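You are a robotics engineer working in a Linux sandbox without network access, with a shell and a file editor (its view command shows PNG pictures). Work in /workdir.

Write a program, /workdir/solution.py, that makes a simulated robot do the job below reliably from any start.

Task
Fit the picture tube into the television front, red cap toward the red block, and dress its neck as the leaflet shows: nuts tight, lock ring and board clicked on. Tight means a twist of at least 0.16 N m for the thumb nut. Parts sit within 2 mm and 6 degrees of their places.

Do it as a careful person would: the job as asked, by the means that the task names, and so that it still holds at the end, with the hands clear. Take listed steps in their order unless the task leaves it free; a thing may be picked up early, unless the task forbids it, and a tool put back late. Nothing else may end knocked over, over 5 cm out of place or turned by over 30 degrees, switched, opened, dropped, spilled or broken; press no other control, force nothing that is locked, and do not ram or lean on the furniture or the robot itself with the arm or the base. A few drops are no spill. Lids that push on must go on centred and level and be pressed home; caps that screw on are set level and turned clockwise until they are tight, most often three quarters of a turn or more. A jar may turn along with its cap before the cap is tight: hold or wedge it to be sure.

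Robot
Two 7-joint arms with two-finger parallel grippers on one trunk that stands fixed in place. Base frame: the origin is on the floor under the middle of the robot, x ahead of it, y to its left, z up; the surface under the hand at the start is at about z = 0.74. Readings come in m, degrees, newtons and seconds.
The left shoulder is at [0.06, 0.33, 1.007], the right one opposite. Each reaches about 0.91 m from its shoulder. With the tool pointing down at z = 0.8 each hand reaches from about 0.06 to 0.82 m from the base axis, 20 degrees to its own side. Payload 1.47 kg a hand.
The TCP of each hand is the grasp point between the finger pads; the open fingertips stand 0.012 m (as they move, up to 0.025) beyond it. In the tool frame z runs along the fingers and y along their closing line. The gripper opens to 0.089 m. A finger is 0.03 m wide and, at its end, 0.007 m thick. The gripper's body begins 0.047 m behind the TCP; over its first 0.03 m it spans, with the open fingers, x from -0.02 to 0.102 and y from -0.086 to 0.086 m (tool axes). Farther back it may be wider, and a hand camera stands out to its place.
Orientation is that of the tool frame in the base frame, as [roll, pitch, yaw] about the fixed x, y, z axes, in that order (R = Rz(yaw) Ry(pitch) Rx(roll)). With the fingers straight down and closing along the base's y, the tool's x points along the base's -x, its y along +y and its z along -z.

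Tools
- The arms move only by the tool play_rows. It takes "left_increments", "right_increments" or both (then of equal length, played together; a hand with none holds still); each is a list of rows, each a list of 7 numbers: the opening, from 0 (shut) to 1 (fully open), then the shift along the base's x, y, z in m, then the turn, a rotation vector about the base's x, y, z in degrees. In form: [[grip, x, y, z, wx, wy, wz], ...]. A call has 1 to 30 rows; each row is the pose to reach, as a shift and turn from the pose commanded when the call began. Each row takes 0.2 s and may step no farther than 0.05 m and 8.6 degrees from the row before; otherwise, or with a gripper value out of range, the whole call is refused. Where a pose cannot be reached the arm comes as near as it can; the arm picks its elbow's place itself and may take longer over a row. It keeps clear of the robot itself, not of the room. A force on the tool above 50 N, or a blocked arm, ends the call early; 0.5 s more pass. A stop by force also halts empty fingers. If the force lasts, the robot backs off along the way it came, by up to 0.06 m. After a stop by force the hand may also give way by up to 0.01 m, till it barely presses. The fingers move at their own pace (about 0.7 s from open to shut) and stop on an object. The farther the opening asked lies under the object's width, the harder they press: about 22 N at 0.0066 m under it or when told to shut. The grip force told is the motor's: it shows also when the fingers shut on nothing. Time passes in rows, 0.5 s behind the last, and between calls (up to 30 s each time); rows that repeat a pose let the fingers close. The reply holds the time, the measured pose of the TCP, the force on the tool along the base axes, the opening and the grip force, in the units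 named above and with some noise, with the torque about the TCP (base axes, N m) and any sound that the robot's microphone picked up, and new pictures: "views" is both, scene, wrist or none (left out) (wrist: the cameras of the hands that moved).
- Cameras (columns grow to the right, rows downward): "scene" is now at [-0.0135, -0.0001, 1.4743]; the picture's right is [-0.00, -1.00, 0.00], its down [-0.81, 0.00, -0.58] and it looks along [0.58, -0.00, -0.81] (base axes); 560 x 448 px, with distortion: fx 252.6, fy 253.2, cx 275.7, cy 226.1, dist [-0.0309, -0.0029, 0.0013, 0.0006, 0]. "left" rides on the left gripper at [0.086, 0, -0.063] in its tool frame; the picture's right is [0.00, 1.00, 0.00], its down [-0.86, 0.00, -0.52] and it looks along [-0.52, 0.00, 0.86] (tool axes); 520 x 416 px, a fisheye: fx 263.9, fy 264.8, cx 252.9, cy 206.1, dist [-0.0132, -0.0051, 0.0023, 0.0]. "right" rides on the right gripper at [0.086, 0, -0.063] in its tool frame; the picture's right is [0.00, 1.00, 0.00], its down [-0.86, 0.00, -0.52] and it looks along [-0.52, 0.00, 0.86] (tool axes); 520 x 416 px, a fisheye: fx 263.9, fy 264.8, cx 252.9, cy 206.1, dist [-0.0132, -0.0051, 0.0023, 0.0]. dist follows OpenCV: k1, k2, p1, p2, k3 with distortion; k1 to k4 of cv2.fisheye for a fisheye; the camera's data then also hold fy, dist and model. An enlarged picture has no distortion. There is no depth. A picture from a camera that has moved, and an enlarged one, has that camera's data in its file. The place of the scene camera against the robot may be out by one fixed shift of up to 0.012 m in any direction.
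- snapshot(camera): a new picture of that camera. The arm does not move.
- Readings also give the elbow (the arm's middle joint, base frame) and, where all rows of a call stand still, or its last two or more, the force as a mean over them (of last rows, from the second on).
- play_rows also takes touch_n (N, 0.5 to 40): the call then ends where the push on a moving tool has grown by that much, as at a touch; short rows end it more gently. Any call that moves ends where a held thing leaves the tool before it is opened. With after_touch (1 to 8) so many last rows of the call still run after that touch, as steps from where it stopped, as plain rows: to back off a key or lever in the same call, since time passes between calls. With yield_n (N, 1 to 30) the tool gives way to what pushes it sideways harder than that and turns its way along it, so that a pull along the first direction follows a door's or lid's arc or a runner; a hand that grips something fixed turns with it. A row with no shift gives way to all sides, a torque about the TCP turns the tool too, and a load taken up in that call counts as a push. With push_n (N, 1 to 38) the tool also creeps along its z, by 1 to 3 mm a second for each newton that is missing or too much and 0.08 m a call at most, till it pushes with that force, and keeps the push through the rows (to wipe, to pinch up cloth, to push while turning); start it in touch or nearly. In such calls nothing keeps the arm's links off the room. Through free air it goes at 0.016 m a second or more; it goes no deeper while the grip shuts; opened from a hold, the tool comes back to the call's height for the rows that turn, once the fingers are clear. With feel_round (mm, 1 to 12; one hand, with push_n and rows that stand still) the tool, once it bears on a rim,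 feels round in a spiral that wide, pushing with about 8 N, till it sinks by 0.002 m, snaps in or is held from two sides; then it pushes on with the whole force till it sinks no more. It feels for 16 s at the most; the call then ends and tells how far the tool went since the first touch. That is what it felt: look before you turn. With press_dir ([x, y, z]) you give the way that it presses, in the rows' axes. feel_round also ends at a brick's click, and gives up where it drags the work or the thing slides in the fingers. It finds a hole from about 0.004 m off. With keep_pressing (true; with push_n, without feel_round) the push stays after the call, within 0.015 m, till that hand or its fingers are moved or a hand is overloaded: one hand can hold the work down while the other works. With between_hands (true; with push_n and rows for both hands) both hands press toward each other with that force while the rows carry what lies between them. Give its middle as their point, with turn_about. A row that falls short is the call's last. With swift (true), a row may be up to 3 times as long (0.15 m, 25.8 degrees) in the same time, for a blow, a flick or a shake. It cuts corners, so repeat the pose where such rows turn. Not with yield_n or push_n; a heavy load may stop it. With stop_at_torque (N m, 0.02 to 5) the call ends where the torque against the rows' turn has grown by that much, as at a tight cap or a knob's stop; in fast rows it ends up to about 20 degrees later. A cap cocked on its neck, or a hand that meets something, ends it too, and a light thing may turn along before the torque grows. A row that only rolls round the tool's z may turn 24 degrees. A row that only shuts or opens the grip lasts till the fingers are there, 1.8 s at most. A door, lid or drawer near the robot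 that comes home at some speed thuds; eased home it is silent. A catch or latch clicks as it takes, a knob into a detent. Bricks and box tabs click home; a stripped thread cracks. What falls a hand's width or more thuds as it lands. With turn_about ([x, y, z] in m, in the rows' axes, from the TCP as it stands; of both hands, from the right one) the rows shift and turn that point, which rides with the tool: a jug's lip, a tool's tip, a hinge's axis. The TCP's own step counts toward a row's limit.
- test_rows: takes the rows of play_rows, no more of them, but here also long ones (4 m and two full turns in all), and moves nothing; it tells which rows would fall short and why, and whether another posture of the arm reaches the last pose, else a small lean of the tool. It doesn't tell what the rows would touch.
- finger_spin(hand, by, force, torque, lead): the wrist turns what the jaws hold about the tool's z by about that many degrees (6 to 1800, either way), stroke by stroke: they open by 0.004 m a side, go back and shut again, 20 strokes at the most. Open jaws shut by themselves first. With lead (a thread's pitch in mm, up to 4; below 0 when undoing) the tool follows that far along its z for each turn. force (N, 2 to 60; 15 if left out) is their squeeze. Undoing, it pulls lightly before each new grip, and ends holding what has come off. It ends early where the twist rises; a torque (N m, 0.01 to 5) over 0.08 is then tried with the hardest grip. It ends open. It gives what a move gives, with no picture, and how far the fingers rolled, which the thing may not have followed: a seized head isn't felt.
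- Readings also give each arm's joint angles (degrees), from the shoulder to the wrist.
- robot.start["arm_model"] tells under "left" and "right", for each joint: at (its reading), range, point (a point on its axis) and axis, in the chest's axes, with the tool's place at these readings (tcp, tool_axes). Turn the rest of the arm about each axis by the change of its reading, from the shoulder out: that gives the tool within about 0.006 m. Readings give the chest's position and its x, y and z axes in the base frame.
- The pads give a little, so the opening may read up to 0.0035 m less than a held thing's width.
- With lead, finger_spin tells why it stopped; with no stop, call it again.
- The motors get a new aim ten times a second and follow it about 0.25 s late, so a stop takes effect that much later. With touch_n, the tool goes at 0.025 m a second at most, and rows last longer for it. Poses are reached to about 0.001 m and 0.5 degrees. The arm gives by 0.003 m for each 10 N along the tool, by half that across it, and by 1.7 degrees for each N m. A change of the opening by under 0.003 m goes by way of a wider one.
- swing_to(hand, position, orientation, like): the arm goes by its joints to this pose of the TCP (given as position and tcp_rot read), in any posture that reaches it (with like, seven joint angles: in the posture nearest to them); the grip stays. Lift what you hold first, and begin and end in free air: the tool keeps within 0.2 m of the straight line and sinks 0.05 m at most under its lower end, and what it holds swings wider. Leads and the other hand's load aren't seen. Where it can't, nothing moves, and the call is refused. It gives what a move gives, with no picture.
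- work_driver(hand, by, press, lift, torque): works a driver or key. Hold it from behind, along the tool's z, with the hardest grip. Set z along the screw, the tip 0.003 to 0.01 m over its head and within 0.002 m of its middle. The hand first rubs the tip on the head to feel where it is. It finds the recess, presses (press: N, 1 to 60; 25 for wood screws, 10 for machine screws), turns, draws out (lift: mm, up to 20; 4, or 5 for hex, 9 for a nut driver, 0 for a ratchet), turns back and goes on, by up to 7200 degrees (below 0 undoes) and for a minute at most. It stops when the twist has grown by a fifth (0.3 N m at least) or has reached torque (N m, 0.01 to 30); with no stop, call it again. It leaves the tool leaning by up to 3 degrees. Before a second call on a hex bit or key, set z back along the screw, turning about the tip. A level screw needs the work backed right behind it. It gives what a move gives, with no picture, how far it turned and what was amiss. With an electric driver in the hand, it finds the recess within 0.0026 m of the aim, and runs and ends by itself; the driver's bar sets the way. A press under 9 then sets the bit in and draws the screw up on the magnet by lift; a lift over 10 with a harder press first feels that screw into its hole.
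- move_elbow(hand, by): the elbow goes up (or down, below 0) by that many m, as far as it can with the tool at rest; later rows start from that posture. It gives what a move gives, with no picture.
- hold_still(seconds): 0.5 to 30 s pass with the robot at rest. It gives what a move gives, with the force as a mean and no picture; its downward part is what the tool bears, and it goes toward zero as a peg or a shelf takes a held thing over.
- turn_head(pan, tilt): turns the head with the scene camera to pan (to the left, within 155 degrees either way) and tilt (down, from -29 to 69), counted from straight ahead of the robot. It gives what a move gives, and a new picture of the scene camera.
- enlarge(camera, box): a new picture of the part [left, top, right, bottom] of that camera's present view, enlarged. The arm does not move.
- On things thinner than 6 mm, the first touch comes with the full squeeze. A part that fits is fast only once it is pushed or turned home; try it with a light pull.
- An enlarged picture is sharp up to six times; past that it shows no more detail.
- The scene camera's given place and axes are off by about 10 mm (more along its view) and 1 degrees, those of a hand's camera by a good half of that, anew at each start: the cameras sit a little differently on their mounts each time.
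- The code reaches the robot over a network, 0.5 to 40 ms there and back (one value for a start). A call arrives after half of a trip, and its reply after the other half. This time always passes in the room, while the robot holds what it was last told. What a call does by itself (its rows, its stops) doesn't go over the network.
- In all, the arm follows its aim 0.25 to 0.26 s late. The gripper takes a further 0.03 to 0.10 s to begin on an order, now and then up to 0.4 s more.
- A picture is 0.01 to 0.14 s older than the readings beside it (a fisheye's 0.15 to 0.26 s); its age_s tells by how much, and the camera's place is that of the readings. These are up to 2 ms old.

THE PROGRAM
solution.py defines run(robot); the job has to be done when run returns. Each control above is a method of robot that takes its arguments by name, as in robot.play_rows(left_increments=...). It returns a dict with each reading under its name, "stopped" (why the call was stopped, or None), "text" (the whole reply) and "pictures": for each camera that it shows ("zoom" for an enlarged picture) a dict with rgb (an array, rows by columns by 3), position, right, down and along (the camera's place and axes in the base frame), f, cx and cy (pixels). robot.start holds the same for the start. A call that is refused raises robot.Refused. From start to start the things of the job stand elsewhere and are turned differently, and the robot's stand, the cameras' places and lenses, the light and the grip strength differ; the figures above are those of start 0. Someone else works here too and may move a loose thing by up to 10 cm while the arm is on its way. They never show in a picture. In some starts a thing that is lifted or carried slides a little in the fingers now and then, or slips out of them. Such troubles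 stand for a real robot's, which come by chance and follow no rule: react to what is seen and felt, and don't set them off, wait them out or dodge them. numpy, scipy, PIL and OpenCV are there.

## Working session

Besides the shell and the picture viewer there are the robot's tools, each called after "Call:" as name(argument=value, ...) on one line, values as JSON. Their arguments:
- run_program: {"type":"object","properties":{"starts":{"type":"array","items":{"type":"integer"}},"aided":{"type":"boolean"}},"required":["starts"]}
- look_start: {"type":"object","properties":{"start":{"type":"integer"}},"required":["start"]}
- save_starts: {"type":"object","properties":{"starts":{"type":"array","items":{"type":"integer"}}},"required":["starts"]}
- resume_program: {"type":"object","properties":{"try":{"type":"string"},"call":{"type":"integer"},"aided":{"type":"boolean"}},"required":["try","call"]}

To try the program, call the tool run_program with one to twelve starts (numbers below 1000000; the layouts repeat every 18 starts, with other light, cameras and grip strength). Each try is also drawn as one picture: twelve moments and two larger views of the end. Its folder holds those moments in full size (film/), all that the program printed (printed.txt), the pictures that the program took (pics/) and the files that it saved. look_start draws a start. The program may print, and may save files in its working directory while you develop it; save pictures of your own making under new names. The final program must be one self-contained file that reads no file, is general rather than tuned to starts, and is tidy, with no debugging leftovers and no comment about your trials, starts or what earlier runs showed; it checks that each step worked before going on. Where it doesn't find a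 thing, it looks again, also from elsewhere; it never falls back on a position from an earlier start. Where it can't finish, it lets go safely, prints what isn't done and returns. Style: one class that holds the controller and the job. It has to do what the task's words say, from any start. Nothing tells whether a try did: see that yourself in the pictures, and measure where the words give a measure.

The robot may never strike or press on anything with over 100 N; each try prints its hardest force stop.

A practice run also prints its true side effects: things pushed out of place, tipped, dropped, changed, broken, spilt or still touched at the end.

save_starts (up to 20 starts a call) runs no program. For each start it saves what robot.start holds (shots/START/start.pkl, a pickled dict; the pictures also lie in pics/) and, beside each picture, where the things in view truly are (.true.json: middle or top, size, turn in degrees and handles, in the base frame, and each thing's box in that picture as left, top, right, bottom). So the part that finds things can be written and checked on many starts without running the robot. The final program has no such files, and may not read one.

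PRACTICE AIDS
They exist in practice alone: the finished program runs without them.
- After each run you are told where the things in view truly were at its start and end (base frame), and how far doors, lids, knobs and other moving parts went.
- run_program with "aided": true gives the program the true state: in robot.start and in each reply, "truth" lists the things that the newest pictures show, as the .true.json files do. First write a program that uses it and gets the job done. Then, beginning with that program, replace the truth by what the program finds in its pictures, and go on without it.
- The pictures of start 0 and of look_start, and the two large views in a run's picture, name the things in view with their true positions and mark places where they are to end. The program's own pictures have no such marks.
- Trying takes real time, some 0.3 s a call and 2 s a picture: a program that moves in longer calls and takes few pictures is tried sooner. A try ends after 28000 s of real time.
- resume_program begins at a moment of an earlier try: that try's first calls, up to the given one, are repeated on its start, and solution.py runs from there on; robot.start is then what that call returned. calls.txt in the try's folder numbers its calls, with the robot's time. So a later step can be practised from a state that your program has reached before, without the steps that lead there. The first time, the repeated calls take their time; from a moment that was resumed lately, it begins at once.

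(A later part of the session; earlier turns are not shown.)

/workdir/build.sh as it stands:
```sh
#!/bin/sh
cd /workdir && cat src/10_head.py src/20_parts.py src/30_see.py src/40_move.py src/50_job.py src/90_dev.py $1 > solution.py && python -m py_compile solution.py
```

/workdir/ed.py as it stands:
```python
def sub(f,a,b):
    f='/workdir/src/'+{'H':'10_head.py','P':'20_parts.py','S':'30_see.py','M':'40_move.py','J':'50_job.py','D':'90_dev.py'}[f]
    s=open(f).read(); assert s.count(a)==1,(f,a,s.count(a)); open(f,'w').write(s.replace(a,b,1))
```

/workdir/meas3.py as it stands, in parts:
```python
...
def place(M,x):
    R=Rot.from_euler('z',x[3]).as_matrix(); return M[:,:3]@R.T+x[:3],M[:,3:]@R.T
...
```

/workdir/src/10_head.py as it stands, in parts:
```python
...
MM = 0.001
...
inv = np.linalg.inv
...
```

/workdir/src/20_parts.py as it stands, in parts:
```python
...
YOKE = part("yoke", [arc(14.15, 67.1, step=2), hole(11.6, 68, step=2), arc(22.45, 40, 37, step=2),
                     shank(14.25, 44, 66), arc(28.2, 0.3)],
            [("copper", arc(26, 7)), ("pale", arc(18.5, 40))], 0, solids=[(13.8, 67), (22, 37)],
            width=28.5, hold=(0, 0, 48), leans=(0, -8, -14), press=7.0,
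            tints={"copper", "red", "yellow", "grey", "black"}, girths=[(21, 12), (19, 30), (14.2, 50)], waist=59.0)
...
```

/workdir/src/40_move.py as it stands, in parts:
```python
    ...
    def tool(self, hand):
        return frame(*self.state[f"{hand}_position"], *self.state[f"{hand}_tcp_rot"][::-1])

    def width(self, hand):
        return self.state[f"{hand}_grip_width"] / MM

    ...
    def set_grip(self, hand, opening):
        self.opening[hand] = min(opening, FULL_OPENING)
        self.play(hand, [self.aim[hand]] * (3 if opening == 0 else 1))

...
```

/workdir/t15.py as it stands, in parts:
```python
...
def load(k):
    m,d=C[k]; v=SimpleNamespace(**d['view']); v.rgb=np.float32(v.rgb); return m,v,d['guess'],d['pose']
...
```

```bash
cd /workdir && sed -n 271,530p src/50_job.py; cat src/90_dev.py
```

```text
        boxes = self.hand_boxes(self.width(hand) + 16)

        def strain(each):
            return self.strain(hand, each @ grip, boxes, obstacles, 0 if each is spot else 10)

        wished = [spot] if spot is not None and self.on_mat(kind, spot[:2, 3]) else []
        others = (min((free @ frame(yaw=yaw) for yaw in range(0, 360, kind.fits)), key=strain)
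                  for free in self.free_spots(thing, (wished[0] if wished else thing.pose)[:2, 3]))
        for each in islice((each for each in chain(wished, others) if strain(each) < np.inf), 4):
            if self.width(hand) < 2:
                break
            if not self.travel(hand, self.within_reach(hand, shifted(each @ grip, z=0.025), 5)):
                self.descend(hand, [shifted(each @ grip, z=0.012), shifted(each @ grip, z=-0.004)], 3.0)
                if self.width(hand) > 2:
                    thing.pose = shifted(each, *(self.tool(hand) @ self.load.pose - each)[:2, 3])
                    self.release(hand, kind, self.tool(hand)[2, 3] + (kind.height + 30) * MM)
                    return
        if self.width(hand) > 2:
            raise RuntimeError(f"there is no room to put the {kind.name} down")
        self.lose(thing)
        self.release(hand, kind, self.aim[hand][2, 3])

    def rescue(self, thing, hemmed_in):
        """Finds out how a thing lies. If it has toppled or is hemmed in, sets it on its foot in a free spot."""
        kind, tried, start = thing.kind, [], thing.pose
        while kind.tints and len(tried) < 6 and any(thing is other for other in self.loose):
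            pose = self.locate(thing)
            if pose is None or self.out_of_bounds(pose @ frame(z=kind.height / 2 * MM)):
                break
            thing.pose, thing.upright = pose, pose[2, 2] > 0.985
            if thing.upright and not hemmed_in:
                thing.pose = frame(*pose[:3, 3], heading(pose[:, 0]))
                return
            move = self.plan_righting(thing, tried, 0.5) or self.plan_righting(thing, tried, -6)
            if move is None:
                break
            tried.append(move.tool)
            hemmed_in = not self.turn_up(thing, move)
        self.letdowns.append((kind, start))
        self.lose(thing)

    def turn_up(self, thing, move):
        """Grips a thing as it lies, and sets it down with the hand at another lean. Returns whether it was gripped."""
        hand, kind = move.hand, thing.kind
        self.opening[hand] = move.width + 10
        top = apply(thing.pose, kind.body * MM)[:, 2].max()
        over = shifted(move.tool, z=top + 4 * MM - self.fingertips(move.tool, kind))
        if self.go(hand, self.within_reach(hand, shifted(over, z=0.02), 5)):
            return False
        self.descend(hand, [over, move.tool], 4.0)
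        self.set_grip(hand, 0)
        if self.width(hand) < kind.width - 5:
            self.release(hand, kind, over[2, 3] + 0.02)
            return False
        self.load = SimpleNamespace(hand=hand, thing=thing, pose=self.footing(thing, self.tool(hand), move.lean)[0])
        self.rise(hand, over[2, 3] + 0.03, 6.0)
        self.set_down()
        return True

    def resists_pull(self, hand):
        """Whether the load holds fast against a light pull."""
        pressed = self.aim[hand]
        self.move(hand, shifted(pressed, z=(2.5 + 0.3 * self.state[f"{hand}_force"][2]) * MM), 1.0, rest=3)
        return self.state[f"{hand}_force"][2] < -3.5

    def insert(self, seat):
        """Lowers the load onto its seat and presses it home. Returns whether it got there.

        A flat ring stays just high enough for the fingertips to clear the one below; it slides the rest.
        """
        hand, kind = self.load.hand, self.load.thing.kind
        height, dodge = seat[2, 3] / MM, np.zeros(2)
        boxes, obstacles = self.hand_boxes(kind.width), self.obstacles(self.load.thing)

        def tool_at(level, aside=0.0):
            pose = self.front @ shifted(seat, 0, aside * MM, (level - height) * MM) @ inv(self.load.pose)
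            return shifted(pose, *dodge * MM)

        def hover(clearance=HOVER):
            return self.within_reach(hand, tool_at(kind.entry + clearance), 5)

        for attempt in range(6):
            if self.holds(hand, kind) and gap(self.aim[hand], hover())[0] > 8:
                self.travel(hand, hover())
            if not self.check_load():
                return False
            if self.strain(hand, tool_at(height + kind.drop), boxes, obstacles, 2 if kind is COIL else -4) == np.inf:
                return False
            self.track_front(hand, seat[:2, 3] / MM)
            if gap(self.aim[hand], hover())[0] > 8:
                continue
            if self.move(hand, hover(), 4.0) or self.move(hand, hover(3), 2.5, rest=2):
                continue
            way = [tool_at(140, -1.5), tool_at(height + 12, -1.5)] if kind is COIL else [tool_at(kind.entry + 1.5)]
            clear = height + 1.7 + ((self.front @ seat)[2, 3] - self.fingertips(tool_at(height), kind)) / MM
            end = np.clip(clear, height + kind.drop, SLEEVE_TOP - 2) if kind.drop else height
            self.clicked = False
            self.descend(hand, way + [tool_at(end if kind.drop else end - 2 - 0.35 * kind.press)], kind.press)
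            short = (self.tool(hand)[2, 3] - tool_at(end)[2, 3]) / MM
            self.note_insert(kind, short, end - height)
            if kind.snaps and self.clicked:
                return True
            if not self.holds(hand, kind):
                return False
            if (short < 2 and self.resists_pull(hand)) if kind.snaps else short < 1.5:
                return True
            # The next attempt gives way to a push from the side; without one, each goes to another side.
            push = self.state[f"{hand}_force"][:2] + 1.5 * frame(yaw=144 * attempt)[:2, 0]
            dodge = dodge / 2 + (2.0 if kind is COIL else 0.8) * unit(push)
            self.rise(hand, hover()[2, 3], 5.0)
        return False

    def slipped_onto(self, seat):
        """Whether the load has left the fingers over its seat, where they may have shut on something else."""
        hand, kind = self.load.hand, self.load.thing.kind
        place = (inv(self.front) @ self.tool(hand) @ self.load.pose)[:3, 3] / MM
        return (not self.holds(hand, kind) and norm(place[:2] - seat[:2, 3] / MM) < 10 + kind.play
                and (self.width(hand) < 2 or place[2] < kind.entry))

    def tighten(self, hand, seat):
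        """Runs a nut down its stud in long strokes, then goes on in short steps until the twist is there."""
        boxes, obstacles = self.hand_boxes(NUT.width + 10), self.obstacles()
        square = frame(*(self.front @ seat)[:3, 3], heading(self.tool(hand)[:, 0])) @ self.grip(NUT, 0, 0)

        def turned(angle, down):
            return shifted(square @ frame(yaw=-angle), z=-down * MM)

        def last_free(way):
            angle = 0
            while (abs(self.twist(hand, square) + angle + way) < 155
                   and self.room(turned(angle + way, 5), boxes, obstacles)[0] > 5):
                angle += way
            return angle

        first, last = last_free(15), last_free(-15)
        angle, room_to_turn, total, snug, excess = 0.0, 0.0, 0.0, False, 0.0
        while excess < 0.07:
            if room_to_turn < 10:
                down = min(0.3 + total / 360, 5.3)
                self.opening[hand] = NUT.width + 10
                back = between(self.aim[hand], turned(first, down), 2.0, 22.0, first - angle)
                self.play(hand, [self.aim[hand], *back], swift=True)
                self.set_grip(hand, 0)
                angle, room_to_turn = first, first - last
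            if total > FREE_RUN + 900 or room_to_turn < 10 or not self.holds(hand, NUT):
                raise RuntimeError("a thumb nut does not come tight")
            span = 9.0 if snug else min(room_to_turn, FREE_RUN - total)
            stroke = between(turned(angle, down), turned(angle - span, down), turn=9.0 if snug else 22.0, spin=-span)
            stopped = self.play(hand, stroke, **{} if snug else {"swift": True, "stop_at_torque": 0.15})
            if stopped:
                span = span / 2 - wrap(heading(self.tool(hand)[:, 0]) - heading(turned(angle - span / 2, 0)[:, 0]))
            angle, room_to_turn, total = angle - span, 0 if stopped else room_to_turn - span, total + max(span, 1)
            twist = self.state[f"{hand}_moment"][2]
            self.note_stroke(first - last, total, stopped, twist, snug)
            snug = total > FREE_RUN - 5 or twist > 0.12
            excess += max(0.0, twist - 0.18)
        if total < FREE_RUN / 2:
            raise RuntimeError("a thumb nut binds before it is down")

    def misplaced(self, hand, kind, seat, tolerance):
        """The pose of a part that is off its seat by more than that share of what is allowed, or else None.

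        Studs and neck centre all but the coil. What seems off is looked at again from another side.
        """
        for again in (False, True):
            if again:
                around = self.front @ frame(yaw=-np.copysign(40, self.twist(hand, self.aim[hand]))) @ inv(self.front)
                self.travel(hand, self.within_reach(hand, around @ self.aim[hand]))
                self.track_front(hand)
            pose = self.look(hand, on_neck(kind, seat[2, 3] / MM), self.front @ seat, expected=True)
            self.note_placed(self.front @ seat, pose)
            if pose is not None:
                distance, angle = gap(pose, self.front @ seat)
                distance = distance if kind is COIL else (inv(self.front @ seat) @ pose)[2, 3] / MM
                if distance < 2 * tolerance and angle < 6 * tolerance:
                    return None
        return pose

    def fetch(self, kind, seats):
        """Picks up a part of that kind, wherever and however it lies. Returns the move planned for it."""
        misses = 0
        for _ in range(14):
            thing = self.find(kind)
            move = self.approach(thing, seats)
            if move and self.pick(thing, move):
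                return move
            misses += 1
            if not self.is_on_neck(thing.pose):
                if move is None or kind.tints and misses % 3 == 0:
                    self.rescue(thing, hemmed_in=misses % 3 == 0)
            elif misses > 4:
                self.lose(thing)
            elif kind.rest:
                # A ring comes to rest in its seat, or else hangs aslant from the top of the yoke's sleeve.
                thing.pose = shifted(self.front @ seats[0], z=misses % 2 * ((SLEEVE_TOP - 8) * MM - seats[0][2, 3]))
        raise RuntimeError(f"the {kind.name} cannot be picked up")

    def install(self, kind, place):
        """Brings one part of a kind to its place in the front and checks that it sits there. Returns the hand used."""
        seat = frame(*(place + self.neck * (0.5 if kind is COIL else 1.0)) * MM)
        seats = [seat @ frame(yaw=yaw) for yaw in range(0, 360, kind.fits)]
        tolerance = 0.7
        for _ in range(10):
            move = self.fetch(kind, seats)
            thing = self.load.thing
            if kind is COIL:
                self.check_load()
            if move.seat is None:
                self.set_down(move.goal)
                continue
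            seated = self.insert(move.seat)
            if not seated and not self.slipped_onto(move.seat):
                self.set_down(thing.pose)
                continue
            thing.pose = self.front @ move.seat
            height = self.above(thing, move.hand, inv(self.load.pose))[2, 3]
            self.load = None
            try:
                if seated and kind is NUT:
                    self.forget(thing)
                    self.tighten(move.hand, move.seat)
            finally:
                self.release(move.hand, kind, height)
            if not seated:
                continue
            thing.pose = None if kind is NUT or kind.snaps else self.misplaced(move.hand, kind, move.seat, tolerance)
            if thing.pose is None:
                self.forget(thing)
                self.fitted.append((kind, move.seat))
                return move.hand
            tolerance = min(1.0, tolerance + 0.1)
        raise RuntimeError(f"the {kind.name} does not go into its place")

    def run(self):
        try:
            self.set_up()
            while self.todo:
                kind, place = self.todo[0]
                hand = self.install(kind, place)
                self.todo.pop(0)
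                if kind is NUT and self.todo[0][0] is not NUT:
                    self.measure_neck(hand)
        except (RuntimeError, self.robot.Refused) as problem:
            print(f"Stopped: {problem}. Not done: {', '.join(kind.name for kind, _ in self.todo)}.")
            if self.load:
                with suppress(RuntimeError, self.robot.Refused):
                    self.set_down(self.load.thing.pose)
        for hand in HANDS:
            self.park(hand)


def run(robot):
    TelevisionAssembler(robot).run()


# ======== development only ========
import pickle, time, traceback, os
def _d(p): return '%.1f %.1f %.1f y%.1f t%.1f'%(*(p[:3,3]*1000),heading(p[:,0]),tilt(p))
def _r(a,b):
    q=inv(a)@b; return '(%.2f %.2f %.2f y%.1f t%.1f)'%(*(q[:3,3]*1000),heading(q[:,0]),tilt(q))
class Dev(TelevisionAssembler):
    n=0
    def p(s,*a):
        with open('log.txt','a') as f: print('%6.1f'%s.state['t'],*a,file=f)
    def note(s,view,kind,guess,score,kept,ks,free,fs,pose):
        s.n+=1
        s.p('  see#%d'%s.n,kind.name,'sc %.2f'%score,'kept',_r(guess,kept),'%.2f'%ks,'free',_r(kept,free),'%.2f'%fs,'FREE' if pose is free else '','@',_d(pose))
        v=dict(vars(view)); v['rgb']=cv2.imencode('.jpg',np.uint8(view.rgb+.5),[cv2.IMWRITE_JPEG_QUALITY,95,cv2.IMWRITE_JPEG_SAMPLING_FACTOR,cv2.IMWRITE_JPEG_SAMPLING_FACTOR_444])[1]
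        with open('views.pkl','ab') as f: pickle.dump(dict(n=s.n,view=v,kind=kind.name,rim=kind is RIM,solids=kind.solids,guess=guess,pose=pose,t=s.state['t'],held=bool(s.load)),f)
    def note_triangulation(s,views,thing,pose,score):
        s.p('  TRI#%d'%(s.n+1),thing.kind.name,'%.2f'%score,_d(pose),'slant %.0f'%np.degrees(np.arccos(pose[2,2])),'low %.1f'%((apply(pose,thing.kind.body*MM)[:,2].min()-s.front[2,3])/MM))
        with open('tri.pkl','ab') as f: pickle.dump(dict(n=s.n+1,kind=thing.kind.name,guess=thing.pose,pose=pose,front=s.front,mat=s.mat,standing=[(k.name,p) for k,p in s.standing(thing)]),f)
        p,s.p=s.p,lambda *a:None
        for v in views: s.note(v,thing.kind,thing.pose,0,pose,0,pose,0,pose)
        del s.p
    def plan_righting(s,thing,tried,lr):
        t=time.process_time(); m=super().plan_righting(thing,tried,lr)
        s.p('  righting',m and (m.hand,'cost %.1f'%m.cost,_d(m.tool),'tw %.0f'%s.twist(m.hand,m.tool),'w %.1f'%m.width,'end %.0f'%m.lean),'%.1fs'%(time.process_time()-t)); return m
    def set_down(s,spot=None):
        l=s.load; s.p('  set_down w %.1f'%s.width(l.hand)); super().set_down(spot); s.p('  set down at',_d(l.thing.pose),'tw %.0f'%s.twist(l.hand,s.tool(l.hand)),'tilt %.0f'%tilt(s.tool(l.hand)),s.state[l.hand+'_joint angles'])
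    def note_search(s,view,kind,found):
        s.p('  search',kind.name,' | '.join('%.2f %.0f %.0f'%(sc,*p[:2,3]*1000) for p,sc in found[:6]))
        if view.tool is None and not hasattr(view,'saved'):
            view.saved=1; cv2.imwrite('top_%d.jpg'%s.state['t'],np.uint8(view.rgb[...,::-1]))
    def note_calibration(s,hand,c,e,front): s.p('calib',hand,np.round(c[:6],2),'rms %.2f in %.2f'%(np.median(abs(e))*1.48,np.mean(abs(e)<1)),_d(front))
    def note_coloured(s,c): s.p('    coloured %.2f'%c)
    def note_neck(s,o): s.p('neck',np.round(o,2).tolist())
    def note_load(s,a,b): s.p('  load change',_r(a,b),'w %.1f'%s.width(s.load.hand),'F',s.state[s.load.hand+'_finger_force'])
    def note_insert(s,k,left,drop): s.p('  insert',k.name,'left %.2f'%left,'drop %.1f'%drop,'clicked',s.clicked,'F',s.state[s.load.hand+'_force'])
    def note_stroke(s,span,t,st,tq,snug):
        if st or snug or tq>0.07: s.trace.append('%.0f:%.2f%s'%(t,tq,'S' if st else ''))
        s.span=span
    def tighten(s,hand,seat):
        s.trace=[]; s.span=0
        try: super().tighten(hand,seat)
        finally: s.p('  tighten span %.0f'%s.span,' '.join(s.trace))
    def release(s,hand,kind,height):
        super().release(hand,kind,height); s.last=hand
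    def note_placed(s,a,b): s.p('  PLACED',None if b is None else _r(a,b))
    def plan(s,thing,seats):
        t=time.process_time(); m=super().plan(thing,seats)
        if m is None: s.p('plan NONE',thing.kind.name,_d(thing.pose)); return m
        s.p('plan',thing.kind.name,m.hand,'cost %.2f'%m.cost,'tw %.0f>%.0f'%(s.twist(m.hand,thing.pose@m.grip),s.twist(m.hand,m.goal@m.grip)),'lean %.0f'%tilt(m.grip),'RELAY '+_d(m.goal) if m.seat is None else '','%.1fs'%(time.process_time()-t)); return m
    def play(s,hand,poses,**o):
        r=super().play(hand,poses,**o); st=s.state; e=(s.tool(hand)[:3,3]-poses[-1][:3,3])*1000
        line='%s n%d %s at %s err %s F %s M %s w %.1f J %s %s %s'%(hand,len(poses),o or '',_d(s.tool(hand)),np.round(e,1),st[hand+'_force'],st[hand+'_moment'],s.width(hand),' '.join('%.0f'%j for j in st[hand+'_joint angles']),st.get('heard') or '',(r or '')[:110])
        with open('moves.txt','a') as f: f.write('%6.1f %s\n'%(st['t'],line))
        if st.get('heard') or (r and 'asked' not in r): s.p('  !!',line,r or '',[l for l in st['text'].split(chr(10)) if 'reach' in l])
        return r
    def lift_elbow(s,hand):
        a=s.state; super().lift_elbow(hand)
        if a is not s.state: s.p('  elbow',hand,np.int32(a[hand+'_joint angles']),'>',np.int32(s.state[hand+'_joint angles']),s.state['stopped'] or '')
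    def install(s,kind,place):
        s.p('=====',kind.name,place); h=super().install(kind,place)
        if kind.snaps or kind is NUT:
            g=shifted(s.front@s.fitted[-1][1],z=-0.005*(kind is NUT)); s.note_placed(g,s.look(h,on_neck(kind,place[2]),g,True))
        return h
def run(robot):
    d=Dev(robot)
    if 'ONLY' in globals(): ONLY(d)
    try: d.run()
    except Exception: traceback.print_exc()
    d.p('end; cpu %.0f'%time.process_time())
```

```bash
cd /workdir && python - <<'E'
from ed import sub
sub('S',"coloured > 0.15 else None","coloured > (0.07 if kind is YOKE else 0.4) else None")
sub('J',"(self.width(hand) < 2 or place[2] < kind.entry))","(self.width(hand) < 10 or place[2] < kind.entry))")
E
grep -n "self.note" src/[1-5]*.py; cat t30.py; ls runs | tail -20
```

```text
src/30_see.py:265:        self.note(view, kind, guess, score, kept, kept_share, free, free_share, pose)
src/30_see.py:356:        self.note_triangulation(views, thing, pose, scores[0])
src/30_see.py:361:        self.note_coloured(coloured)
src/50_job.py:64:        self.note_search(view, kind, sorted(hits, key=lambda hit: -hit[1]))
src/50_job.py:118:            self.note(view, FRONT, guess, 0, pose, share, pose, share, pose)
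src/50_job.py:134:        self.note_calibration(hand, change, errors(change) / 3, nudged(guess, change[6:]))
src/50_job.py:154:            self.note(view, RIM, self.front, 0, pose, share, pose, share, pose)
src/50_job.py:171:        self.note_neck(offsets)
src/50_job.py:263:        self.note_load(self.load.pose, inv(tool) @ pose)
src/50_job.py:370:            self.note_insert(kind, short, end - height)
src/50_job.py:424:            self.note_stroke(first - last, total, stopped, twist, snug)
src/50_job.py:441:            self.note_placed(self.front @ seat, pose)
from t22 import *
import io,contextlib,re
col=[0]
A.note_coloured=lambda c:col.__setitem__(0,c)
for a in sys.argv[1:]:
    run,*ns=a.split(':')
    old={l.split('TRI#')[1].split()[0]:l for l in open(f'runs/{run}/log.txt') if 'TRI#' in l}
    for d in tris(run):
        if ns and str(d.n) not in ns[0].split(','): continue
        b=io.StringIO()
        with contextlib.redirect_stdout(b): p=redo(d)
        m=np.array([0,0,d.kind.height/2*MM]); dd=norm(apply(p,m)-apply(d.pose,m))*1000; a=np.degrees(np.arccos(np.clip(p[:3,2]@d.pose[:3,2],-1,1)))
        s=b.getvalue().split(' mid')[0]; o=re.search(r' (-?\d\.\d\d) ',old[str(d.n)]).group(1)
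        print(s,'old',o,'d %.1f a %.0f sl %.0f col %.2f'%(dd,a,np.degrees(np.arccos(p[2,2])),col[0]),"OUT" if A.out_of_bounds(p@frame(*m)) else "",flush=True)
026_start73
026_start74
026_start77
026_start78
027_start5
027_start6
028_start2
028_start5
029_start81
029_start83
029_start86
029_start89
030_start100
030_start90
030_start93
030_start94
030_start97
030_start98
031_start14
031_start9
```

```bash
cd /workdir && python - <<'E'
from ed import sub
sub('J',"(self.width(hand) < 10 or place[2] < kind.entry))","(self.width(hand) < 2 or place[2] < kind.entry))")
sub('J',"""        hand, kind = self.load.hand, self.load.thing.kind
        place = (inv(self.front) @ self.tool(hand) @ self.load.pose)[:3, 3] / MM
""","""        hand, kind = self.load.hand, self.load.thing.kind
        self.set_grip(hand, 0)
        place = (inv(self.front) @ self.tool(hand) @ self.load.pose)[:3, 3] / MM
""")
E
grep -h "tighten" runs/029_*/log.txt runs/030_*/log.txt | cut -c1-260
```

```text
 256.5   tighten span 285 2129:-0.01 2138:0.02 2147:0.03 2156:-0.03 2165:0.01 2174:0.09 2183:0.07 2192:0.18 2201:0.31
 407.6   tighten span 105 2129:0.03 2138:0.04 2147:0.05 2156:0.16 2165:0.21 2174:0.30
 525.4   tighten span 225 2129:0.01 2138:-0.01 2147:0.02 2156:0.00 2165:0.03 2174:0.06 2183:0.17 2192:0.28
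 643.8   tighten span 210 2129:0.01 2138:0.01 2147:0.00 2156:0.03 2165:0.07 2174:0.13 2183:0.19 2192:0.30
 274.4   tighten span 285 2129:0.02 2138:0.03 2147:0.03 2156:-0.05 2165:-0.03 2174:0.07 2183:0.04 2192:0.21 2201:0.28
 439.0   tighten span 135 2129:0.03 2138:0.00 2147:0.02 2156:0.04 2165:0.12 2174:0.17 2183:0.23 2192:0.41
 561.6   tighten span 225 2129:0.01 2138:-0.01 2147:-0.02 2156:0.02 2165:0.07 2174:0.10 2183:0.07 2192:-0.04 2201:0.19 2210:0.29
 677.0   tighten span 225 2129:0.03 2138:0.02 2147:0.06 2156:0.09 2165:0.16 2174:0.24 2183:0.35
 271.2   tighten span 285 2129:0.00 2138:-0.01 2147:0.04 2156:-0.01 2165:0.05 2174:0.10 2183:0.06 2192:0.19 2201:0.11 2210:0.02 2219:0.06 2228:0.29
 409.5   tighten span 150 2129:0.01 2138:-0.01 2147:0.06 2156:0.10 2165:0.11 2174:0.16 2183:0.04 2192:-0.04 2201:0.19 2210:0.25
 526.5   tighten span 240 2129:-0.01 2138:0.06 2147:0.03 2156:0.03 2165:0.00 2174:0.00 2183:-0.01 2192:0.05 2201:0.08 2210:0.20 2219:0.31
 647.7   tighten span 210 2129:0.06 2138:0.05 2147:0.00 2156:0.03 2165:0.07 2174:0.11 2183:0.18 2192:0.06 2201:0.08 2210:0.10 2219:0.25
 255.2   tighten span 285 2129:0.02 2138:0.03 2147:0.05 2156:0.05 2165:0.12 2174:0.25
 389.5   tighten span 165 2129:0.03 2138:-0.01 2147:-0.01 2156:0.05 2165:0.14 2174:0.13 2183:0.25
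 510.9   tighten span 240 2129:0.04 2138:0.04 2147:0.02 2156:0.06 2165:0.06 2174:0.09 2183:0.05 2192:0.02 2201:0.12 2210:0.27
 634.2   tighten span 210 2129:0.03 2138:0.00 2147:-0.01 2156:0.01 2165:0.03 2174:0.04 2183:0.22 2192:0.18 2201:0.11 2210:-0.04 2219:0.20 2228:0.33
 266.7   tighten span 285 2129:0.02 2138:0.00 2147:0.01 2156:0.08 2165:0.01 2174:0.27
 401.4   tighten span 150 2129:0.00 2138:0.02 2147:0.03 2156:0.06 2165:0.10 2174:0.09 2183:0.19 2192:0.29
 517.2   tighten span 240 2129:0.00 2138:-0.02 2147:0.01 2156:0.01 2165:-0.04 2174:0.07 2183:0.11 2192:0.03 2201:-0.01 2210:0.17 2219:0.27
 636.7   tighten span 210 2129:-0.01 2138:-0.02 2147:0.01 2156:-0.04 2165:0.03 2174:0.02 2183:0.03 2192:0.03 2201:0.10 2210:0.13 2219:0.25
 311.5   tighten span 105 2129:0.04 2138:0.02 2147:0.02 2156:0.03 2165:0.10 2174:0.07 2183:0.26
 424.8   tighten span 285 2129:0.05 2138:0.04 2147:0.01 2156:0.01 2165:0.10 2174:0.03 2183:0.11 2192:0.18 2201:0.25
 545.5   tighten span 225 2129:0.02 2138:0.02 2147:0.02 2156:-0.01 2165:0.09 2174:0.14 2183:0.01 2192:0.18 2201:0.24 2210:0.41
 661.7   tighten span 240 2129:0.03 2138:-0.02 2147:0.03 2156:0.01 2165:0.07 2174:0.00 2183:0.12 2192:0.12 2201:0.29
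 309.0   tighten span 285 2129:0.00 2138:0.03 2147:0.02 2156:-0.05 2165:-0.02 2174:0.00 2183:0.01 2192:0.01 2201:0.06 2210:0.10 2219:0.11 2228:-0.01 2237:-0.02 2246:0.00 2255:0.22 2264:0.12 2273:0.17 2282:0.17 2291:0.10 2300:0.03 2309:-0.04 2318:0.19 2327:0.19
 468.2   tighten span 105 2129:0.01 2138:0.03 2147:0.09 2156:0.15 2165:0.11 2174:0.03 2183:-0.05 2192:0.09 2201:0.29
 587.3   tighten span 225 2129:0.05 2138:0.07 2147:0.03 2156:-0.01 2165:0.10 2174:0.12 2183:0.22 2192:0.24
 719.3   tighten span 225 2129:0.02 2138:0.02 2147:0.00 2156:0.06 2165:0.20 2174:0.28
 275.6   tighten span 270 2129:-0.01 2138:-0.02 2147:0.02 2156:0.08 2165:0.04 2174:0.20 2183:0.19 2192:0.09 2201:-0.03 2210:0.34
 404.3   tighten span 165 2129:0.01 2138:-0.02 2147:0.07 2156:0.09 2165:0.13 2174:0.18 2183:0.31
 517.6   tighten span 240 2129:0.05 2138:0.02 2147:-0.03 2156:0.01 2165:0.03 2174:-0.02 2183:0.07 2192:0.24 2201:0.27
 639.6   tighten span 195 2129:0.02 2138:0.03 2147:0.05 2156:0.04 2165:0.02 2174:0.10 2183:0.16 2192:0.06 2201:0.36
 267.2   tighten span 300 2129:0.05 2138:0.03 2147:0.02 2156:0.09 2165:-0.06 2174:0.08 2183:0.13 2192:0.29
 402.2   tighten span 135 2129:0.04 2138:0.05 2147:0.10 2156:0.25
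 512.9   tighten span 225 2129:0.01 2138:0.03 2147:0.03 2156:0.09 2165:0.13 2174:0.25
 635.8   tighten span 210 2129:0.03 2138:0.02 2147:0.02 2156:0.06 2165:0.05 2174:0.18 2183:0.20 2192:0.11 2201:0.06 2210:-0.11 2219:0.31
 272.7   tighten span 270 2129:0.01 2138:0.06 2147:0.04 2156:0.18 2165:0.20 2174:0.21 2183:0.15 2192:0.05 2201:-0.06 2210:0.15 2219:0.21
 402.5   tighten span 150 2129:0.02 2138:0.03 2147:0.03 2156:0.10 2165:0.13 2174:0.19 2183:0.31
 517.6   tighten span 240 2129:0.05 2138:0.00 2147:0.03 2156:0.03 2165:-0.01 2174:-0.01 2183:-0.01 2192:0.06 2201:0.13 2210:0.23 2219:0.31
 645.7   tighten span 210 2129:0.01 2138:0.03 2147:0.02 2156:0.02 2165:-0.03 2174:0.07 2183:0.01 2192:0.07 2201:0.15 2210:0.09 2219:0.03 2228:-0.08 2237:0.20 2246:0.25
```

```bash
cd /workdir && ls runs/030_start97; tail -n 12 runs/030_start97/calls.txt | cut -c1-250; cat runs/030_start97/printed.txt | head; tail -n 22 runs/030_start97/log.txt | cut -c1-260; python -m pyflakes --version; python -m flake8 --version; python -m pylint --version
```

```text
calls.txt
film.png
log.txt
moves.txt
printed.txt
solution.py
top_15.jpg
views.pkl
487 1144.5 s play_rows
488 1147.0 s play_rows
489 1152.6 s play_rows
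490 1152.6 s enlarge
491 1154.4 s enlarge
492 1156.8 s play_rows
493 1158.5 s play_rows
494 1162.4 s play_rows
495 1163.8 s play_rows
496 1165.9 s play_rows
497 1165.9 s enlarge
498 1172.8 s play_rows
1084.3 plan lock ring right cost 0.06 tw 42>49 lean 0  0.1s
1089.9   see#70 lock ring sc 1.59 kept (0.77 7.41 0.00 y0.0 t0.0) 0.86 free (-0.05 -0.01 -0.03 y-0.0 t0.2) 0.88  @ 339.6 -380.1 747.0 y0.0 t0.0
1089.9 plan lock ring right cost 0.05 tw 40>49 lean 0  0.1s
1107.3   see#71 lock ring sc 1.43 kept (0.04 0.10 -0.00 y-0.0 t0.0) 0.85 free (0.09 0.08 0.14 y0.5 t0.4) 0.87  @ 466.2 15.9 946.6 y59.4 t0.2
1107.3   load change (0.04 0.10 -0.00 y0.0 t0.0) w 36.4 F 28.0
1107.3   see#72 television front sc 0.00 kept (0.14 -0.09 0.00 y-0.0 t0.0) 0.89 free (0.00 0.00 0.00 y0.0 t0.0) 0.89 FREE @ 464.9 15.4 746.8 y-90.2 t0.0
1119.8   !! right n33 {'touch_n': 12.0} at 465.5 15.4 914.6 y90.0 t0.3 err [-0.3 -0.2  6.4] F [-0.9, -0.3, 0.8] M [0.02, -0.02, -0.02] w 36.4 J 37 15 4 108 -1 58 -49 snap stopped in row 30 (right hand): the force on the tool changed by as much as was asked; th
1119.8   insert lock ring left 0.21 drop 0.0 clicked True F [-0.9, -0.3, 0.8]
1122.8   see#73 lock ring sc 1.08 kept (-0.31 0.00 0.00 y-0.0 t0.0) 0.84 free (0.81 0.34 0.83 y0.1 t1.4) 0.90 FREE @ 465.7 16.2 887.6 y59.9 t1.4
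1122.8   PLACED (0.50 0.35 0.83 y0.1 t1.4)
1122.8 ===== board (0, 0, 180)
1122.8 plan board left cost 0.64 tw -13>-52 lean 0  0.0s
1134.2   see#74 board sc 1.41 kept (-2.80 -7.51 0.00 y0.1 t0.0) 0.85 free (0.89 -0.04 -0.41 y0.3 t1.6) 0.74  @ 444.9 415.1 747.0 y0.1 t0.0
1134.2 plan board left cost 0.11 tw -12>38 lean 0  0.0s
1152.6   see#75 board sc 1.12 kept (-0.04 0.35 -0.00 y0.0 t0.0) 0.92 free (0.15 -0.42 0.20 y0.2 t2.9) 0.74  @ 465.1 16.2 947.4 y-90.2 t0.2
1152.6   load change (-0.04 0.35 -0.00 y0.0 t0.0) w 26.2 F 27.9
1152.6   see#76 television front sc 0.00 kept (-0.10 -0.43 0.00 y0.0 t0.0) 0.87 free (0.00 0.00 0.00 y0.0 t0.0) 0.87 FREE @ 464.5 15.5 746.8 y-90.2 t0.0
1162.4   !! left n17 {'touch_n': 16.0} at 465.3 15.6 969.0 y-0.2 t0.2 err [ 0.4 -0.1  7.9] F [-0.6, 2.1, 10.8] M [0.28, 0.17, -0.02] w 26.2 J 32 8 6 107 -1 65 38 snap   []
1162.4   insert board left 0.31 drop 0.0 clicked True F [-0.6, 2.1, 10.8]
1165.9   see#77 board sc 1.50 kept (0.00 0.65 0.00 y0.1 t0.0) 0.91 free (-0.05 0.04 -0.34 y-0.1 t1.2) 0.72  @ 465.9 15.7 926.8 y-90.1 t0.0
1165.9   PLACED (0.00 0.65 0.00 y0.1 t0.0)
1172.8 end; cpu 166
python3.13: No module named pyflakes
python3.13: No module named flake8
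python3.13: No module named pylint
```

```bash
cd /workdir && python - <<'E'
from ed import sub
sub('J','''            raise RuntimeError("a thumb nut binds before it is down")
''','''            raise RuntimeError("a thumb nut binds before it is down")
        print(f"Tightened to {twist:.2f} N m.")
''')
sub('J','''                self.todo.pop(0)
''','''                self.todo.pop(0)
                print(f"The {kind.name} is in place.")
''')
E
cat > final.sh <<'E'
#!/bin/sh
cd /workdir && cat src/10_head.py src/20_parts.py src/30_see.py src/40_move.py src/50_job.py | grep -v '^ *self\.note' > solution.py && python -m py_compile solution.py && python unused.py
E
cat > unused.py <<'E'
import ast,re
src=open('solution.py').read(); tree=ast.parse(src)
for f in ast.walk(tree):
    if isinstance(f,ast.FunctionDef):
        st={n.id for n in ast.walk(f) if isinstance(n,ast.Name) and isinstance(n.ctx,ast.Store)}|{a.arg for a in f.args.args}
        ld={n.id for n in ast.walk(f) if isinstance(n,ast.Name) and isinstance(n.ctx,ast.Load)}
        u=st-ld-{'_'}
        if u: print('unused in',f.name,u)
        if len(re.findall(r'\b'+f.name+r'\b',src))<2 and f.name!='__init__': print('never called',f.name)
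for n in tree.body:
    names=[t.id for t in n.targets if isinstance(t,ast.Name)] if isinstance(n,ast.Assign) else [a.asname or a.name for a in n.names] if isinstance(n,(ast.Import,ast.ImportFrom)) else []
    for t in names:
        if len(re.findall(r'\b'+t+r'\b',src))<2: print('unused global',t)
print(len(src.splitlines()),'lines, longest',max(map(len,src.splitlines())))
E
chmod +x final.sh; ./final.sh; ./build.sh
```

```text
1444 lines, longest 127
```

Call:
run_program(starts=[102,103,105,106,109,110])

```text
start 102: the program ran to its end; ended at 1206 s after 571 calls; force stops 0; side effects: none; picture: runs/032_start102/film.png
truly, at the start (base frame, m): television front middle [0.565, 0.065, 0.764], turned -90.0 degrees; picture tube middle [0.585, 0.325, 0.839], turned -90.0 degrees; degaussing coil middle [0.657, -0.375, 0.755], turned -72.0 degrees; deflection yoke middle [0.424, -0.051, 0.781], turned -97.0 degrees; purple magnet ring middle [0.44, -0.19, 0.756], turned 0.0 degrees; purple magnet ring middle [0.515, -0.26, 0.756], turned 0.0 degrees; red magnet ring middle [0.515, -0.12, 0.756], turned 0.0 degrees; red magnet ring middle [0.44, -0.26, 0.756], turned 0.0 degrees; blue magnet ring middle [0.515, -0.33, 0.756], turned 0.0 degrees; blue magnet ring middle [0.44, -0.12, 0.756], turned 0.0 degrees; spacer ring middle [0.515, -0.19, 0.756], turned -90.0 degrees; thumb nut middle [0.44, 0.415, 0.757], turned -90.0 degrees; thumb nut middle [0.448, 0.369, 0.757], turned 75.0 degrees; thumb nut middle [0.44, 0.295, 0.757], turned -90.0 degrees; thumb nut middle [0.44, 0.235, 0.757], turned -90.0 degrees; lock ring middle [0.423, -0.344, 0.753], turned 23.0 degrees
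truly, at the end (base frame, m): television front middle [0.566, 0.065, 0.764], turned -91.0 degrees; picture tube middle [0.566, 0.065, 0.843], turned -91.0 degrees; degaussing coil middle [0.569, 0.066, 0.789], turned -91.0 degrees; deflection yoke middle [0.566, 0.065, 0.859], turned -68.0 degrees; purple magnet ring middle [0.566, 0.065, 0.866], turned -91.0 degrees; purple magnet ring middle [0.566, 0.065, 0.869], turned 89.0 degrees; red magnet ring middle [0.566, 0.065, 0.875], turned 89.0 degrees; red magnet ring middle [0.566, 0.065, 0.872], turned 89.0 degrees; blue magnet ring middle [0.566, 0.065, 0.878], turned 89.0 degrees; blue magnet ring middle [0.566, 0.066, 0.881], turned 90.0 degrees; spacer ring middle [0.566, 0.065, 0.884], turned -60.0 degrees; thumb nut middle [0.633, 0.146, 0.783], turned -131.0 degrees; thumb nut middle [0.499, -0.016, 0.783], turned 20.0 degrees; thumb nut middle [0.631, -0.018, 0.783], turned -128.0 degrees; thumb nut middle [0.501, 0.148, 0.783], turned -120.0 degrees; lock ring middle [0.566, 0.065, 0.894], turned 51.0 degrees
The picture tube is in place.
Tightened to 0.26 N m.
The thumb nut is in place.
Tightened to 0.27 N m.
The thumb nut is in place.
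Tightened to 0.28 N m.
The thumb nut is in place.
Tightened to 0.30 N m.
The thumb nut is in place.
The coil is in place.
The yoke is in place.
The purple ring is in place.
The purple ring is in place.
The red ring is in place.
The red ring is in place.
The blue ring is in place.
The blue ring is in place.
The spacer is in place.
The lock ring is in place.
The board is in place.

start 103: the program ran to its end; ended at 1239 s after 579 calls; force stops 0; side effects: none; picture: runs/032_start103/film.png
truly, at the start (base frame, m): television front middle [0.479, 0.168, 0.764], turned -116.0 degrees; picture tube middle [0.485, 0.425, 0.839], turned -90.0 degrees; degaussing coil middle [0.615, -0.244, 0.753], turned -158.0 degrees; deflection yoke middle [0.498, -0.064, 0.781], turned -156.0 degrees; purple magnet ring middle [0.34, -0.09, 0.756], turned 0.0 degrees; purple magnet ring middle [0.415, -0.16, 0.756], turned 0.0 degrees; red magnet ring middle [0.415, -0.02, 0.756], turned 0.0 degrees; red magnet ring middle [0.34, -0.16, 0.756], turned 0.0 degrees; blue magnet ring middle [0.415, -0.23, 0.756], turned 0.0 degrees; blue magnet ring middle [0.34, -0.02, 0.756], turned 0.0 degrees; spacer ring middle [0.415, -0.09, 0.756], turned -90.0 degrees; thumb nut middle [0.34, 0.515, 0.757], turned -90.0 degrees; thumb nut middle [0.34, 0.455, 0.757], turned -90.0 degrees; thumb nut middle [0.34, 0.395, 0.757], turned -90.0 degrees; thumb nut middle [0.34, 0.335, 0.757], turned -90.0 degrees; lock ring middle [0.34, -0.23, 0.753], turned -90.0 degrees
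truly, at the end (base frame, m): television front middle [0.479, 0.171, 0.764], turned -117.0 degrees; picture tube middle [0.479, 0.171, 0.843], turned -117.0 degrees; degaussing coil middle [0.481, 0.17, 0.789], turned -117.0 degrees; deflection yoke middle [0.479, 0.171, 0.859], turned -122.0 degrees; purple magnet ring middle [0.479, 0.172, 0.869], turned 63.0 degrees; purple magnet ring middle [0.479, 0.171, 0.866], turned 62.0 degrees; red magnet ring middle [0.479, 0.172, 0.872], turned 63.0 degrees; red magnet ring middle [0.479, 0.172, 0.875], turned 63.0 degrees; blue magnet ring middle [0.479, 0.171, 0.878], turned 63.0 degrees; blue magnet ring middle [0.479, 0.171, 0.881], turned 63.0 degrees; spacer ring middle [0.478, 0.172, 0.884], turned -95.0 degrees; thumb nut middle [0.383, 0.127, 0.783], turned 178.0 degrees; thumb nut middle [0.575, 0.214, 0.783], turned -123.0 degrees; thumb nut middle [0.457, 0.274, 0.783], turned -120.0 degrees; thumb nut middle [0.501, 0.068, 0.783], turned -125.0 degrees; lock ring middle [0.479, 0.171, 0.894], turned -49.0 degrees
The picture tube is in place.
Tightened to 0.25 N m.
The thumb nut is in place.
Tightened to 0.22 N m.
The thumb nut is in place.
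Tightened to 0.27 N m.
The thumb nut is in place.
Tightened to 0.21 N m.
The thumb nut is in place.
The coil is in place.
The yoke is in place.
The purple ring is in place.
The purple ring is in place.
The red ring is in place.
The red ring is in place.
The blue ring is in place.
The blue ring is in place.
The spacer is in place.
The lock ring is in place.
The board is in place.

start 105: the program ran to its end; ended at 1129 s after 529 calls; force stops 0; side effects: none; picture: runs/032_start105/film.png
truly, at the start (base frame, m): television front middle [0.495, 0.059, 0.764], turned 58.0 degrees; picture tube middle [0.535, 0.325, 0.839], turned -90.0 degrees; degaussing coil middle [0.582, -0.33, 0.755], turned 73.0 degrees; deflection yoke middle [0.563, -0.142, 0.781], turned -166.0 degrees; purple magnet ring middle [0.39, -0.19, 0.756], turned 0.0 degrees; purple magnet ring middle [0.465, -0.26, 0.756], turned 0.0 degrees; red magnet ring middle [0.465, -0.12, 0.756], turned 0.0 degrees; red magnet ring middle [0.39, -0.26, 0.756], turned 0.0 degrees; blue magnet ring middle [0.465, -0.33, 0.756], turned 0.0 degrees; blue magnet ring middle [0.39, -0.12, 0.756], turned 0.0 degrees; spacer ring middle [0.465, -0.19, 0.756], turned -90.0 degrees; thumb nut middle [0.39, 0.415, 0.757], turned -90.0 degrees; thumb nut middle [0.39, 0.355, 0.757], turned -90.0 degrees; thumb nut middle [0.37, 0.308, 0.757], turned -125.0 degrees; thumb nut middle [0.379, 0.253, 0.757], turned -35.0 degrees; lock ring middle [0.39, -0.33, 0.753], turned -90.0 degrees
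truly, at the end (base frame, m): television front middle [0.494, 0.058, 0.764], turned 58.0 degrees; picture tube middle [0.495, 0.058, 0.843], turned 58.0 degrees; degaussing coil middle [0.493, 0.059, 0.789], turned 57.0 degrees; deflection yoke middle [0.494, 0.058, 0.859], turned -137.0 degrees; purple magnet ring middle [0.494, 0.058, 0.866], turned 58.0 degrees; purple magnet ring middle [0.494, 0.058, 0.869], turned 58.0 degrees; red magnet ring middle [0.494, 0.059, 0.872], turned 58.0 degrees; red magnet ring middle [0.495, 0.058, 0.875], turned 58.0 degrees; blue magnet ring middle [0.494, 0.058, 0.881], turned 58.0 degrees; blue magnet ring middle [0.494, 0.058, 0.878], turned 58.0 degrees; spacer ring middle [0.494, 0.058, 0.884], turned -68.0 degrees; thumb nut middle [0.594, 0.092, 0.783], turned -143.0 degrees; thumb nut middle [0.395, 0.024, 0.783], turned -165.0 degrees; thumb nut middle [0.506, -0.046, 0.783], turned 112.0 degrees; thumb nut middle [0.482, 0.163, 0.783], turned -72.0 degrees; lock ring middle [0.495, 0.058, 0.894], turned -61.0 degrees
The picture tube is in place.
Tightened to 0.30 N m.
The thumb nut is in place.
Tightened to 0.30 N m.
The thumb nut is in place.
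Tightened to 0.31 N m.
The thumb nut is in place.
Tightened to 0.46 N m.
The thumb nut is in place.
The coil is in place.
The yoke is in place.
The purple ring is in place.
The purple ring is in place.
The red ring is in place.
The red ring is in place.
The blue ring is in place.
The blue ring is in place.
The spacer is in place.
The lock ring is in place.
The board is in place.

start 106: the program ran to its end; ended at 1221 s after 584 calls; force stops 0; side effects: none; picture: runs/032_start106/film.png
truly, at the start (base frame, m): television front middle [0.452, 0.101, 0.764], turned 136.0 degrees; picture tube middle [0.501, 0.364, 0.839], turned -162.0 degrees; degaussing coil middle [0.572, -0.249, 0.755], turned 145.0 degrees; deflection yoke middle [0.535, -0.1, 0.781], turned -90.0 degrees; purple magnet ring middle [0.34, -0.14, 0.756], turned 0.0 degrees; purple magnet ring middle [0.415, -0.21, 0.756], turned 0.0 degrees; red magnet ring middle [0.415, -0.07, 0.756], turned 0.0 degrees; red magnet ring middle [0.34, -0.21, 0.756], turned 0.0 degrees; blue magnet ring middle [0.415, -0.28, 0.756], turned 0.0 degrees; blue magnet ring middle [0.34, -0.07, 0.756], turned 0.0 degrees; spacer ring middle [0.415, -0.14, 0.756], turned -90.0 degrees; thumb nut middle [0.34, 0.465, 0.757], turned -90.0 degrees; thumb nut middle [0.328, 0.405, 0.757], turned -150.0 degrees; thumb nut middle [0.32, 0.346, 0.757], turned 152.0 degrees; thumb nut middle [0.34, 0.285, 0.757], turned -90.0 degrees; lock ring middle [0.34, -0.28, 0.753], turned -90.0 degrees
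truly, at the end (base frame, m): television front middle [0.451, 0.102, 0.764], turned 135.0 degrees; picture tube middle [0.452, 0.102, 0.843], turned 135.0 degrees; degaussing coil middle [0.449, 0.1, 0.789], turned 135.0 degrees; deflection yoke middle [0.451, 0.102, 0.859], turned -76.0 degrees; purple magnet ring middle [0.452, 0.102, 0.866], turned -46.0 degrees; purple magnet ring middle [0.452, 0.102, 0.869], turned -46.0 degrees; red magnet ring middle [0.452, 0.102, 0.872], turned -46.0 degrees; red magnet ring middle [0.452, 0.102, 0.875], turned -46.0 degrees; blue magnet ring middle [0.452, 0.102, 0.881], turned 135.0 degrees; blue magnet ring middle [0.452, 0.102, 0.878], turned -45.0 degrees; spacer ring middle [0.451, 0.102, 0.884], turned -82.0 degrees; thumb nut middle [0.441, 0.207, 0.783], turned -146.0 degrees; thumb nut middle [0.462, -0.003, 0.783], turned 127.0 degrees; thumb nut middle [0.556, 0.09, 0.783], turned 100.0 degrees; thumb nut middle [0.347, 0.114, 0.783], turned -148.0 degrees; lock ring middle [0.452, 0.102, 0.894], turned -83.0 degrees
The picture tube is in place.
Tightened to 0.36 N m.
The thumb nut is in place.
Tightened to 0.36 N m.
The thumb nut is in place.
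Tightened to 0.28 N m.
The thumb nut is in place.
Tightened to 0.37 N m.
The thumb nut is in place.
The coil is in place.
The yoke is in place.
The purple ring is in place.
The purple ring is in place.
The red ring is in place.
The red ring is in place.
The blue ring is in place.
The blue ring is in place.
The spacer is in place.
The lock ring is in place.
The board is in place.

start 109: the program ran to its end; ended at 1101 s after 548 calls; force stops 0; side effects: none; picture: runs/032_start109/film.png
truly, at the start (base frame, m): television front middle [0.565, 0.015, 0.764], turned -90.0 degrees; picture tube middle [0.585, 0.275, 0.839], turned -90.0 degrees; degaussing coil middle [0.651, -0.388, 0.755], turned -147.0 degrees; deflection yoke middle [0.679, -0.166, 0.781], turned 174.0 degrees; purple magnet ring middle [0.44, -0.24, 0.756], turned 0.0 degrees; purple magnet ring middle [0.515, -0.31, 0.756], turned 0.0 degrees; red magnet ring middle [0.515, -0.17, 0.756], turned 0.0 degrees; red magnet ring middle [0.44, -0.31, 0.756], turned 0.0 degrees; blue magnet ring middle [0.515, -0.38, 0.756], turned 0.0 degrees; blue magnet ring middle [0.44, -0.17, 0.756], turned 0.0 degrees; spacer ring middle [0.515, -0.24, 0.756], turned -90.0 degrees; thumb nut middle [0.423, 0.355, 0.757], turned 41.0 degrees; thumb nut middle [0.44, 0.305, 0.757], turned -90.0 degrees; thumb nut middle [0.438, 0.259, 0.757], turned -81.0 degrees; thumb nut middle [0.44, 0.185, 0.757], turned -90.0 degrees; lock ring middle [0.44, -0.38, 0.753], turned -90.0 degrees
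truly, at the end (base frame, m): television front middle [0.565, 0.017, 0.764], turned -90.0 degrees; picture tube middle [0.565, 0.018, 0.843], turned -90.0 degrees; degaussing coil middle [0.568, 0.017, 0.789], turned -89.0 degrees; deflection yoke middle [0.565, 0.018, 0.859], turned 175.0 degrees; purple magnet ring middle [0.564, 0.018, 0.866], turned 90.0 degrees; purple magnet ring middle [0.565, 0.018, 0.869], turned 91.0 degrees; red magnet ring middle [0.565, 0.018, 0.875], turned 91.0 degrees; red magnet ring middle [0.565, 0.018, 0.872], turned 91.0 degrees; blue magnet ring middle [0.565, 0.018, 0.878], turned 90.0 degrees; blue magnet ring middle [0.565, 0.018, 0.881], turned 90.0 degrees; spacer ring middle [0.565, 0.018, 0.884], turned -67.0 degrees; thumb nut middle [0.499, -0.065, 0.783], turned -78.0 degrees; thumb nut middle [0.63, 0.099, 0.783], turned -123.0 degrees; thumb nut middle [0.498, 0.099, 0.783], turned -132.0 degrees; thumb nut middle [0.631, -0.065, 0.783], turned -129.0 degrees; lock ring middle [0.565, 0.018, 0.894], turned -59.0 degrees
The picture tube is in place.
Tightened to 0.29 N m.
The thumb nut is in place.
Tightened to 0.28 N m.
The thumb nut is in place.
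Tightened to 0.25 N m.
The thumb nut is in place.
Tightened to 0.32 N m.
The thumb nut is in place.
The coil is in place.
The yoke is in place.
The purple ring is in place.
The purple ring is in place.
The red ring is in place.
The red ring is in place.
The blue ring is in place.
The blue ring is in place.
The spacer is in place.
The lock ring is in place.
The board is in place.

start 110: the program ran to its end; ended at 1097 s after 522 calls; force stops 0; side effects: none; picture: runs/032_start110/film.png
truly, at the start (base frame, m): television front middle [0.515, 0.065, 0.764], turned -90.0 degrees; picture tube middle [0.535, 0.325, 0.839], turned -90.0 degrees; degaussing coil middle [0.574, -0.403, 0.754], turned -88.0 degrees; deflection yoke middle [0.577, -0.102, 0.781], turned 71.0 degrees; purple magnet ring middle [0.39, -0.19, 0.756], turned 0.0 degrees; purple magnet ring middle [0.465, -0.26, 0.756], turned 0.0 degrees; red magnet ring middle [0.465, -0.12, 0.756], turned 0.0 degrees; red magnet ring middle [0.39, -0.26, 0.756], turned 0.0 degrees; blue magnet ring middle [0.465, -0.33, 0.756], turned 0.0 degrees; blue magnet ring middle [0.39, -0.12, 0.756], turned 0.0 degrees; spacer ring middle [0.465, -0.19, 0.756], turned -90.0 degrees; thumb nut middle [0.39, 0.415, 0.757], turned -90.0 degrees; thumb nut middle [0.39, 0.355, 0.757], turned -90.0 degrees; thumb nut middle [0.39, 0.295, 0.757], turned -90.0 degrees; thumb nut middle [0.382, 0.216, 0.757], turned -24.0 degrees; lock ring middle [0.39, -0.33, 0.753], turned -90.0 degrees
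truly, at the end (base frame, m): television front middle [0.515, 0.066, 0.764], turned -90.0 degrees; picture tube middle [0.515, 0.066, 0.843], turned -90.0 degrees; degaussing coil middle [0.516, 0.066, 0.789], turned -90.0 degrees; deflection yoke middle [0.515, 0.066, 0.859], turned 79.0 degrees; purple magnet ring middle [0.515, 0.066, 0.866], turned 89.0 degrees; purple magnet ring middle [0.515, 0.066, 0.869], turned 89.0 degrees; red magnet ring middle [0.515, 0.066, 0.872], turned 92.0 degrees; red magnet ring middle [0.515, 0.066, 0.875], turned 90.0 degrees; blue magnet ring middle [0.515, 0.066, 0.881], turned 90.0 degrees; blue magnet ring middle [0.514, 0.066, 0.878], turned 90.0 degrees; spacer ring middle [0.515, 0.066, 0.884], turned -67.0 degrees; thumb nut middle [0.58, -0.017, 0.783], turned 139.0 degrees; thumb nut middle [0.449, 0.148, 0.783], turned -147.0 degrees; thumb nut middle [0.581, 0.147, 0.783], turned -127.0 degrees; thumb nut middle [0.448, -0.016, 0.783], turned -67.0 degrees; lock ring middle [0.515, 0.066, 0.894], turned -53.0 degrees
The picture tube is in place.
Tightened to 0.33 N m.
The thumb nut is in place.
Tightened to 0.27 N m.
The thumb nut is in place.
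Tightened to 0.31 N m.
The thumb nut is in place.
Tightened to 0.28 N m.
The thumb nut is in place.
The coil is in place.
The yoke is in place.
The purple ring is in place.
The purple ring is in place.
The red ring is in place.
The red ring is in place.
The blue ring is in place.
The blue ring is in place.
The spacer is in place.
The lock ring is in place.
The board is in place.
```

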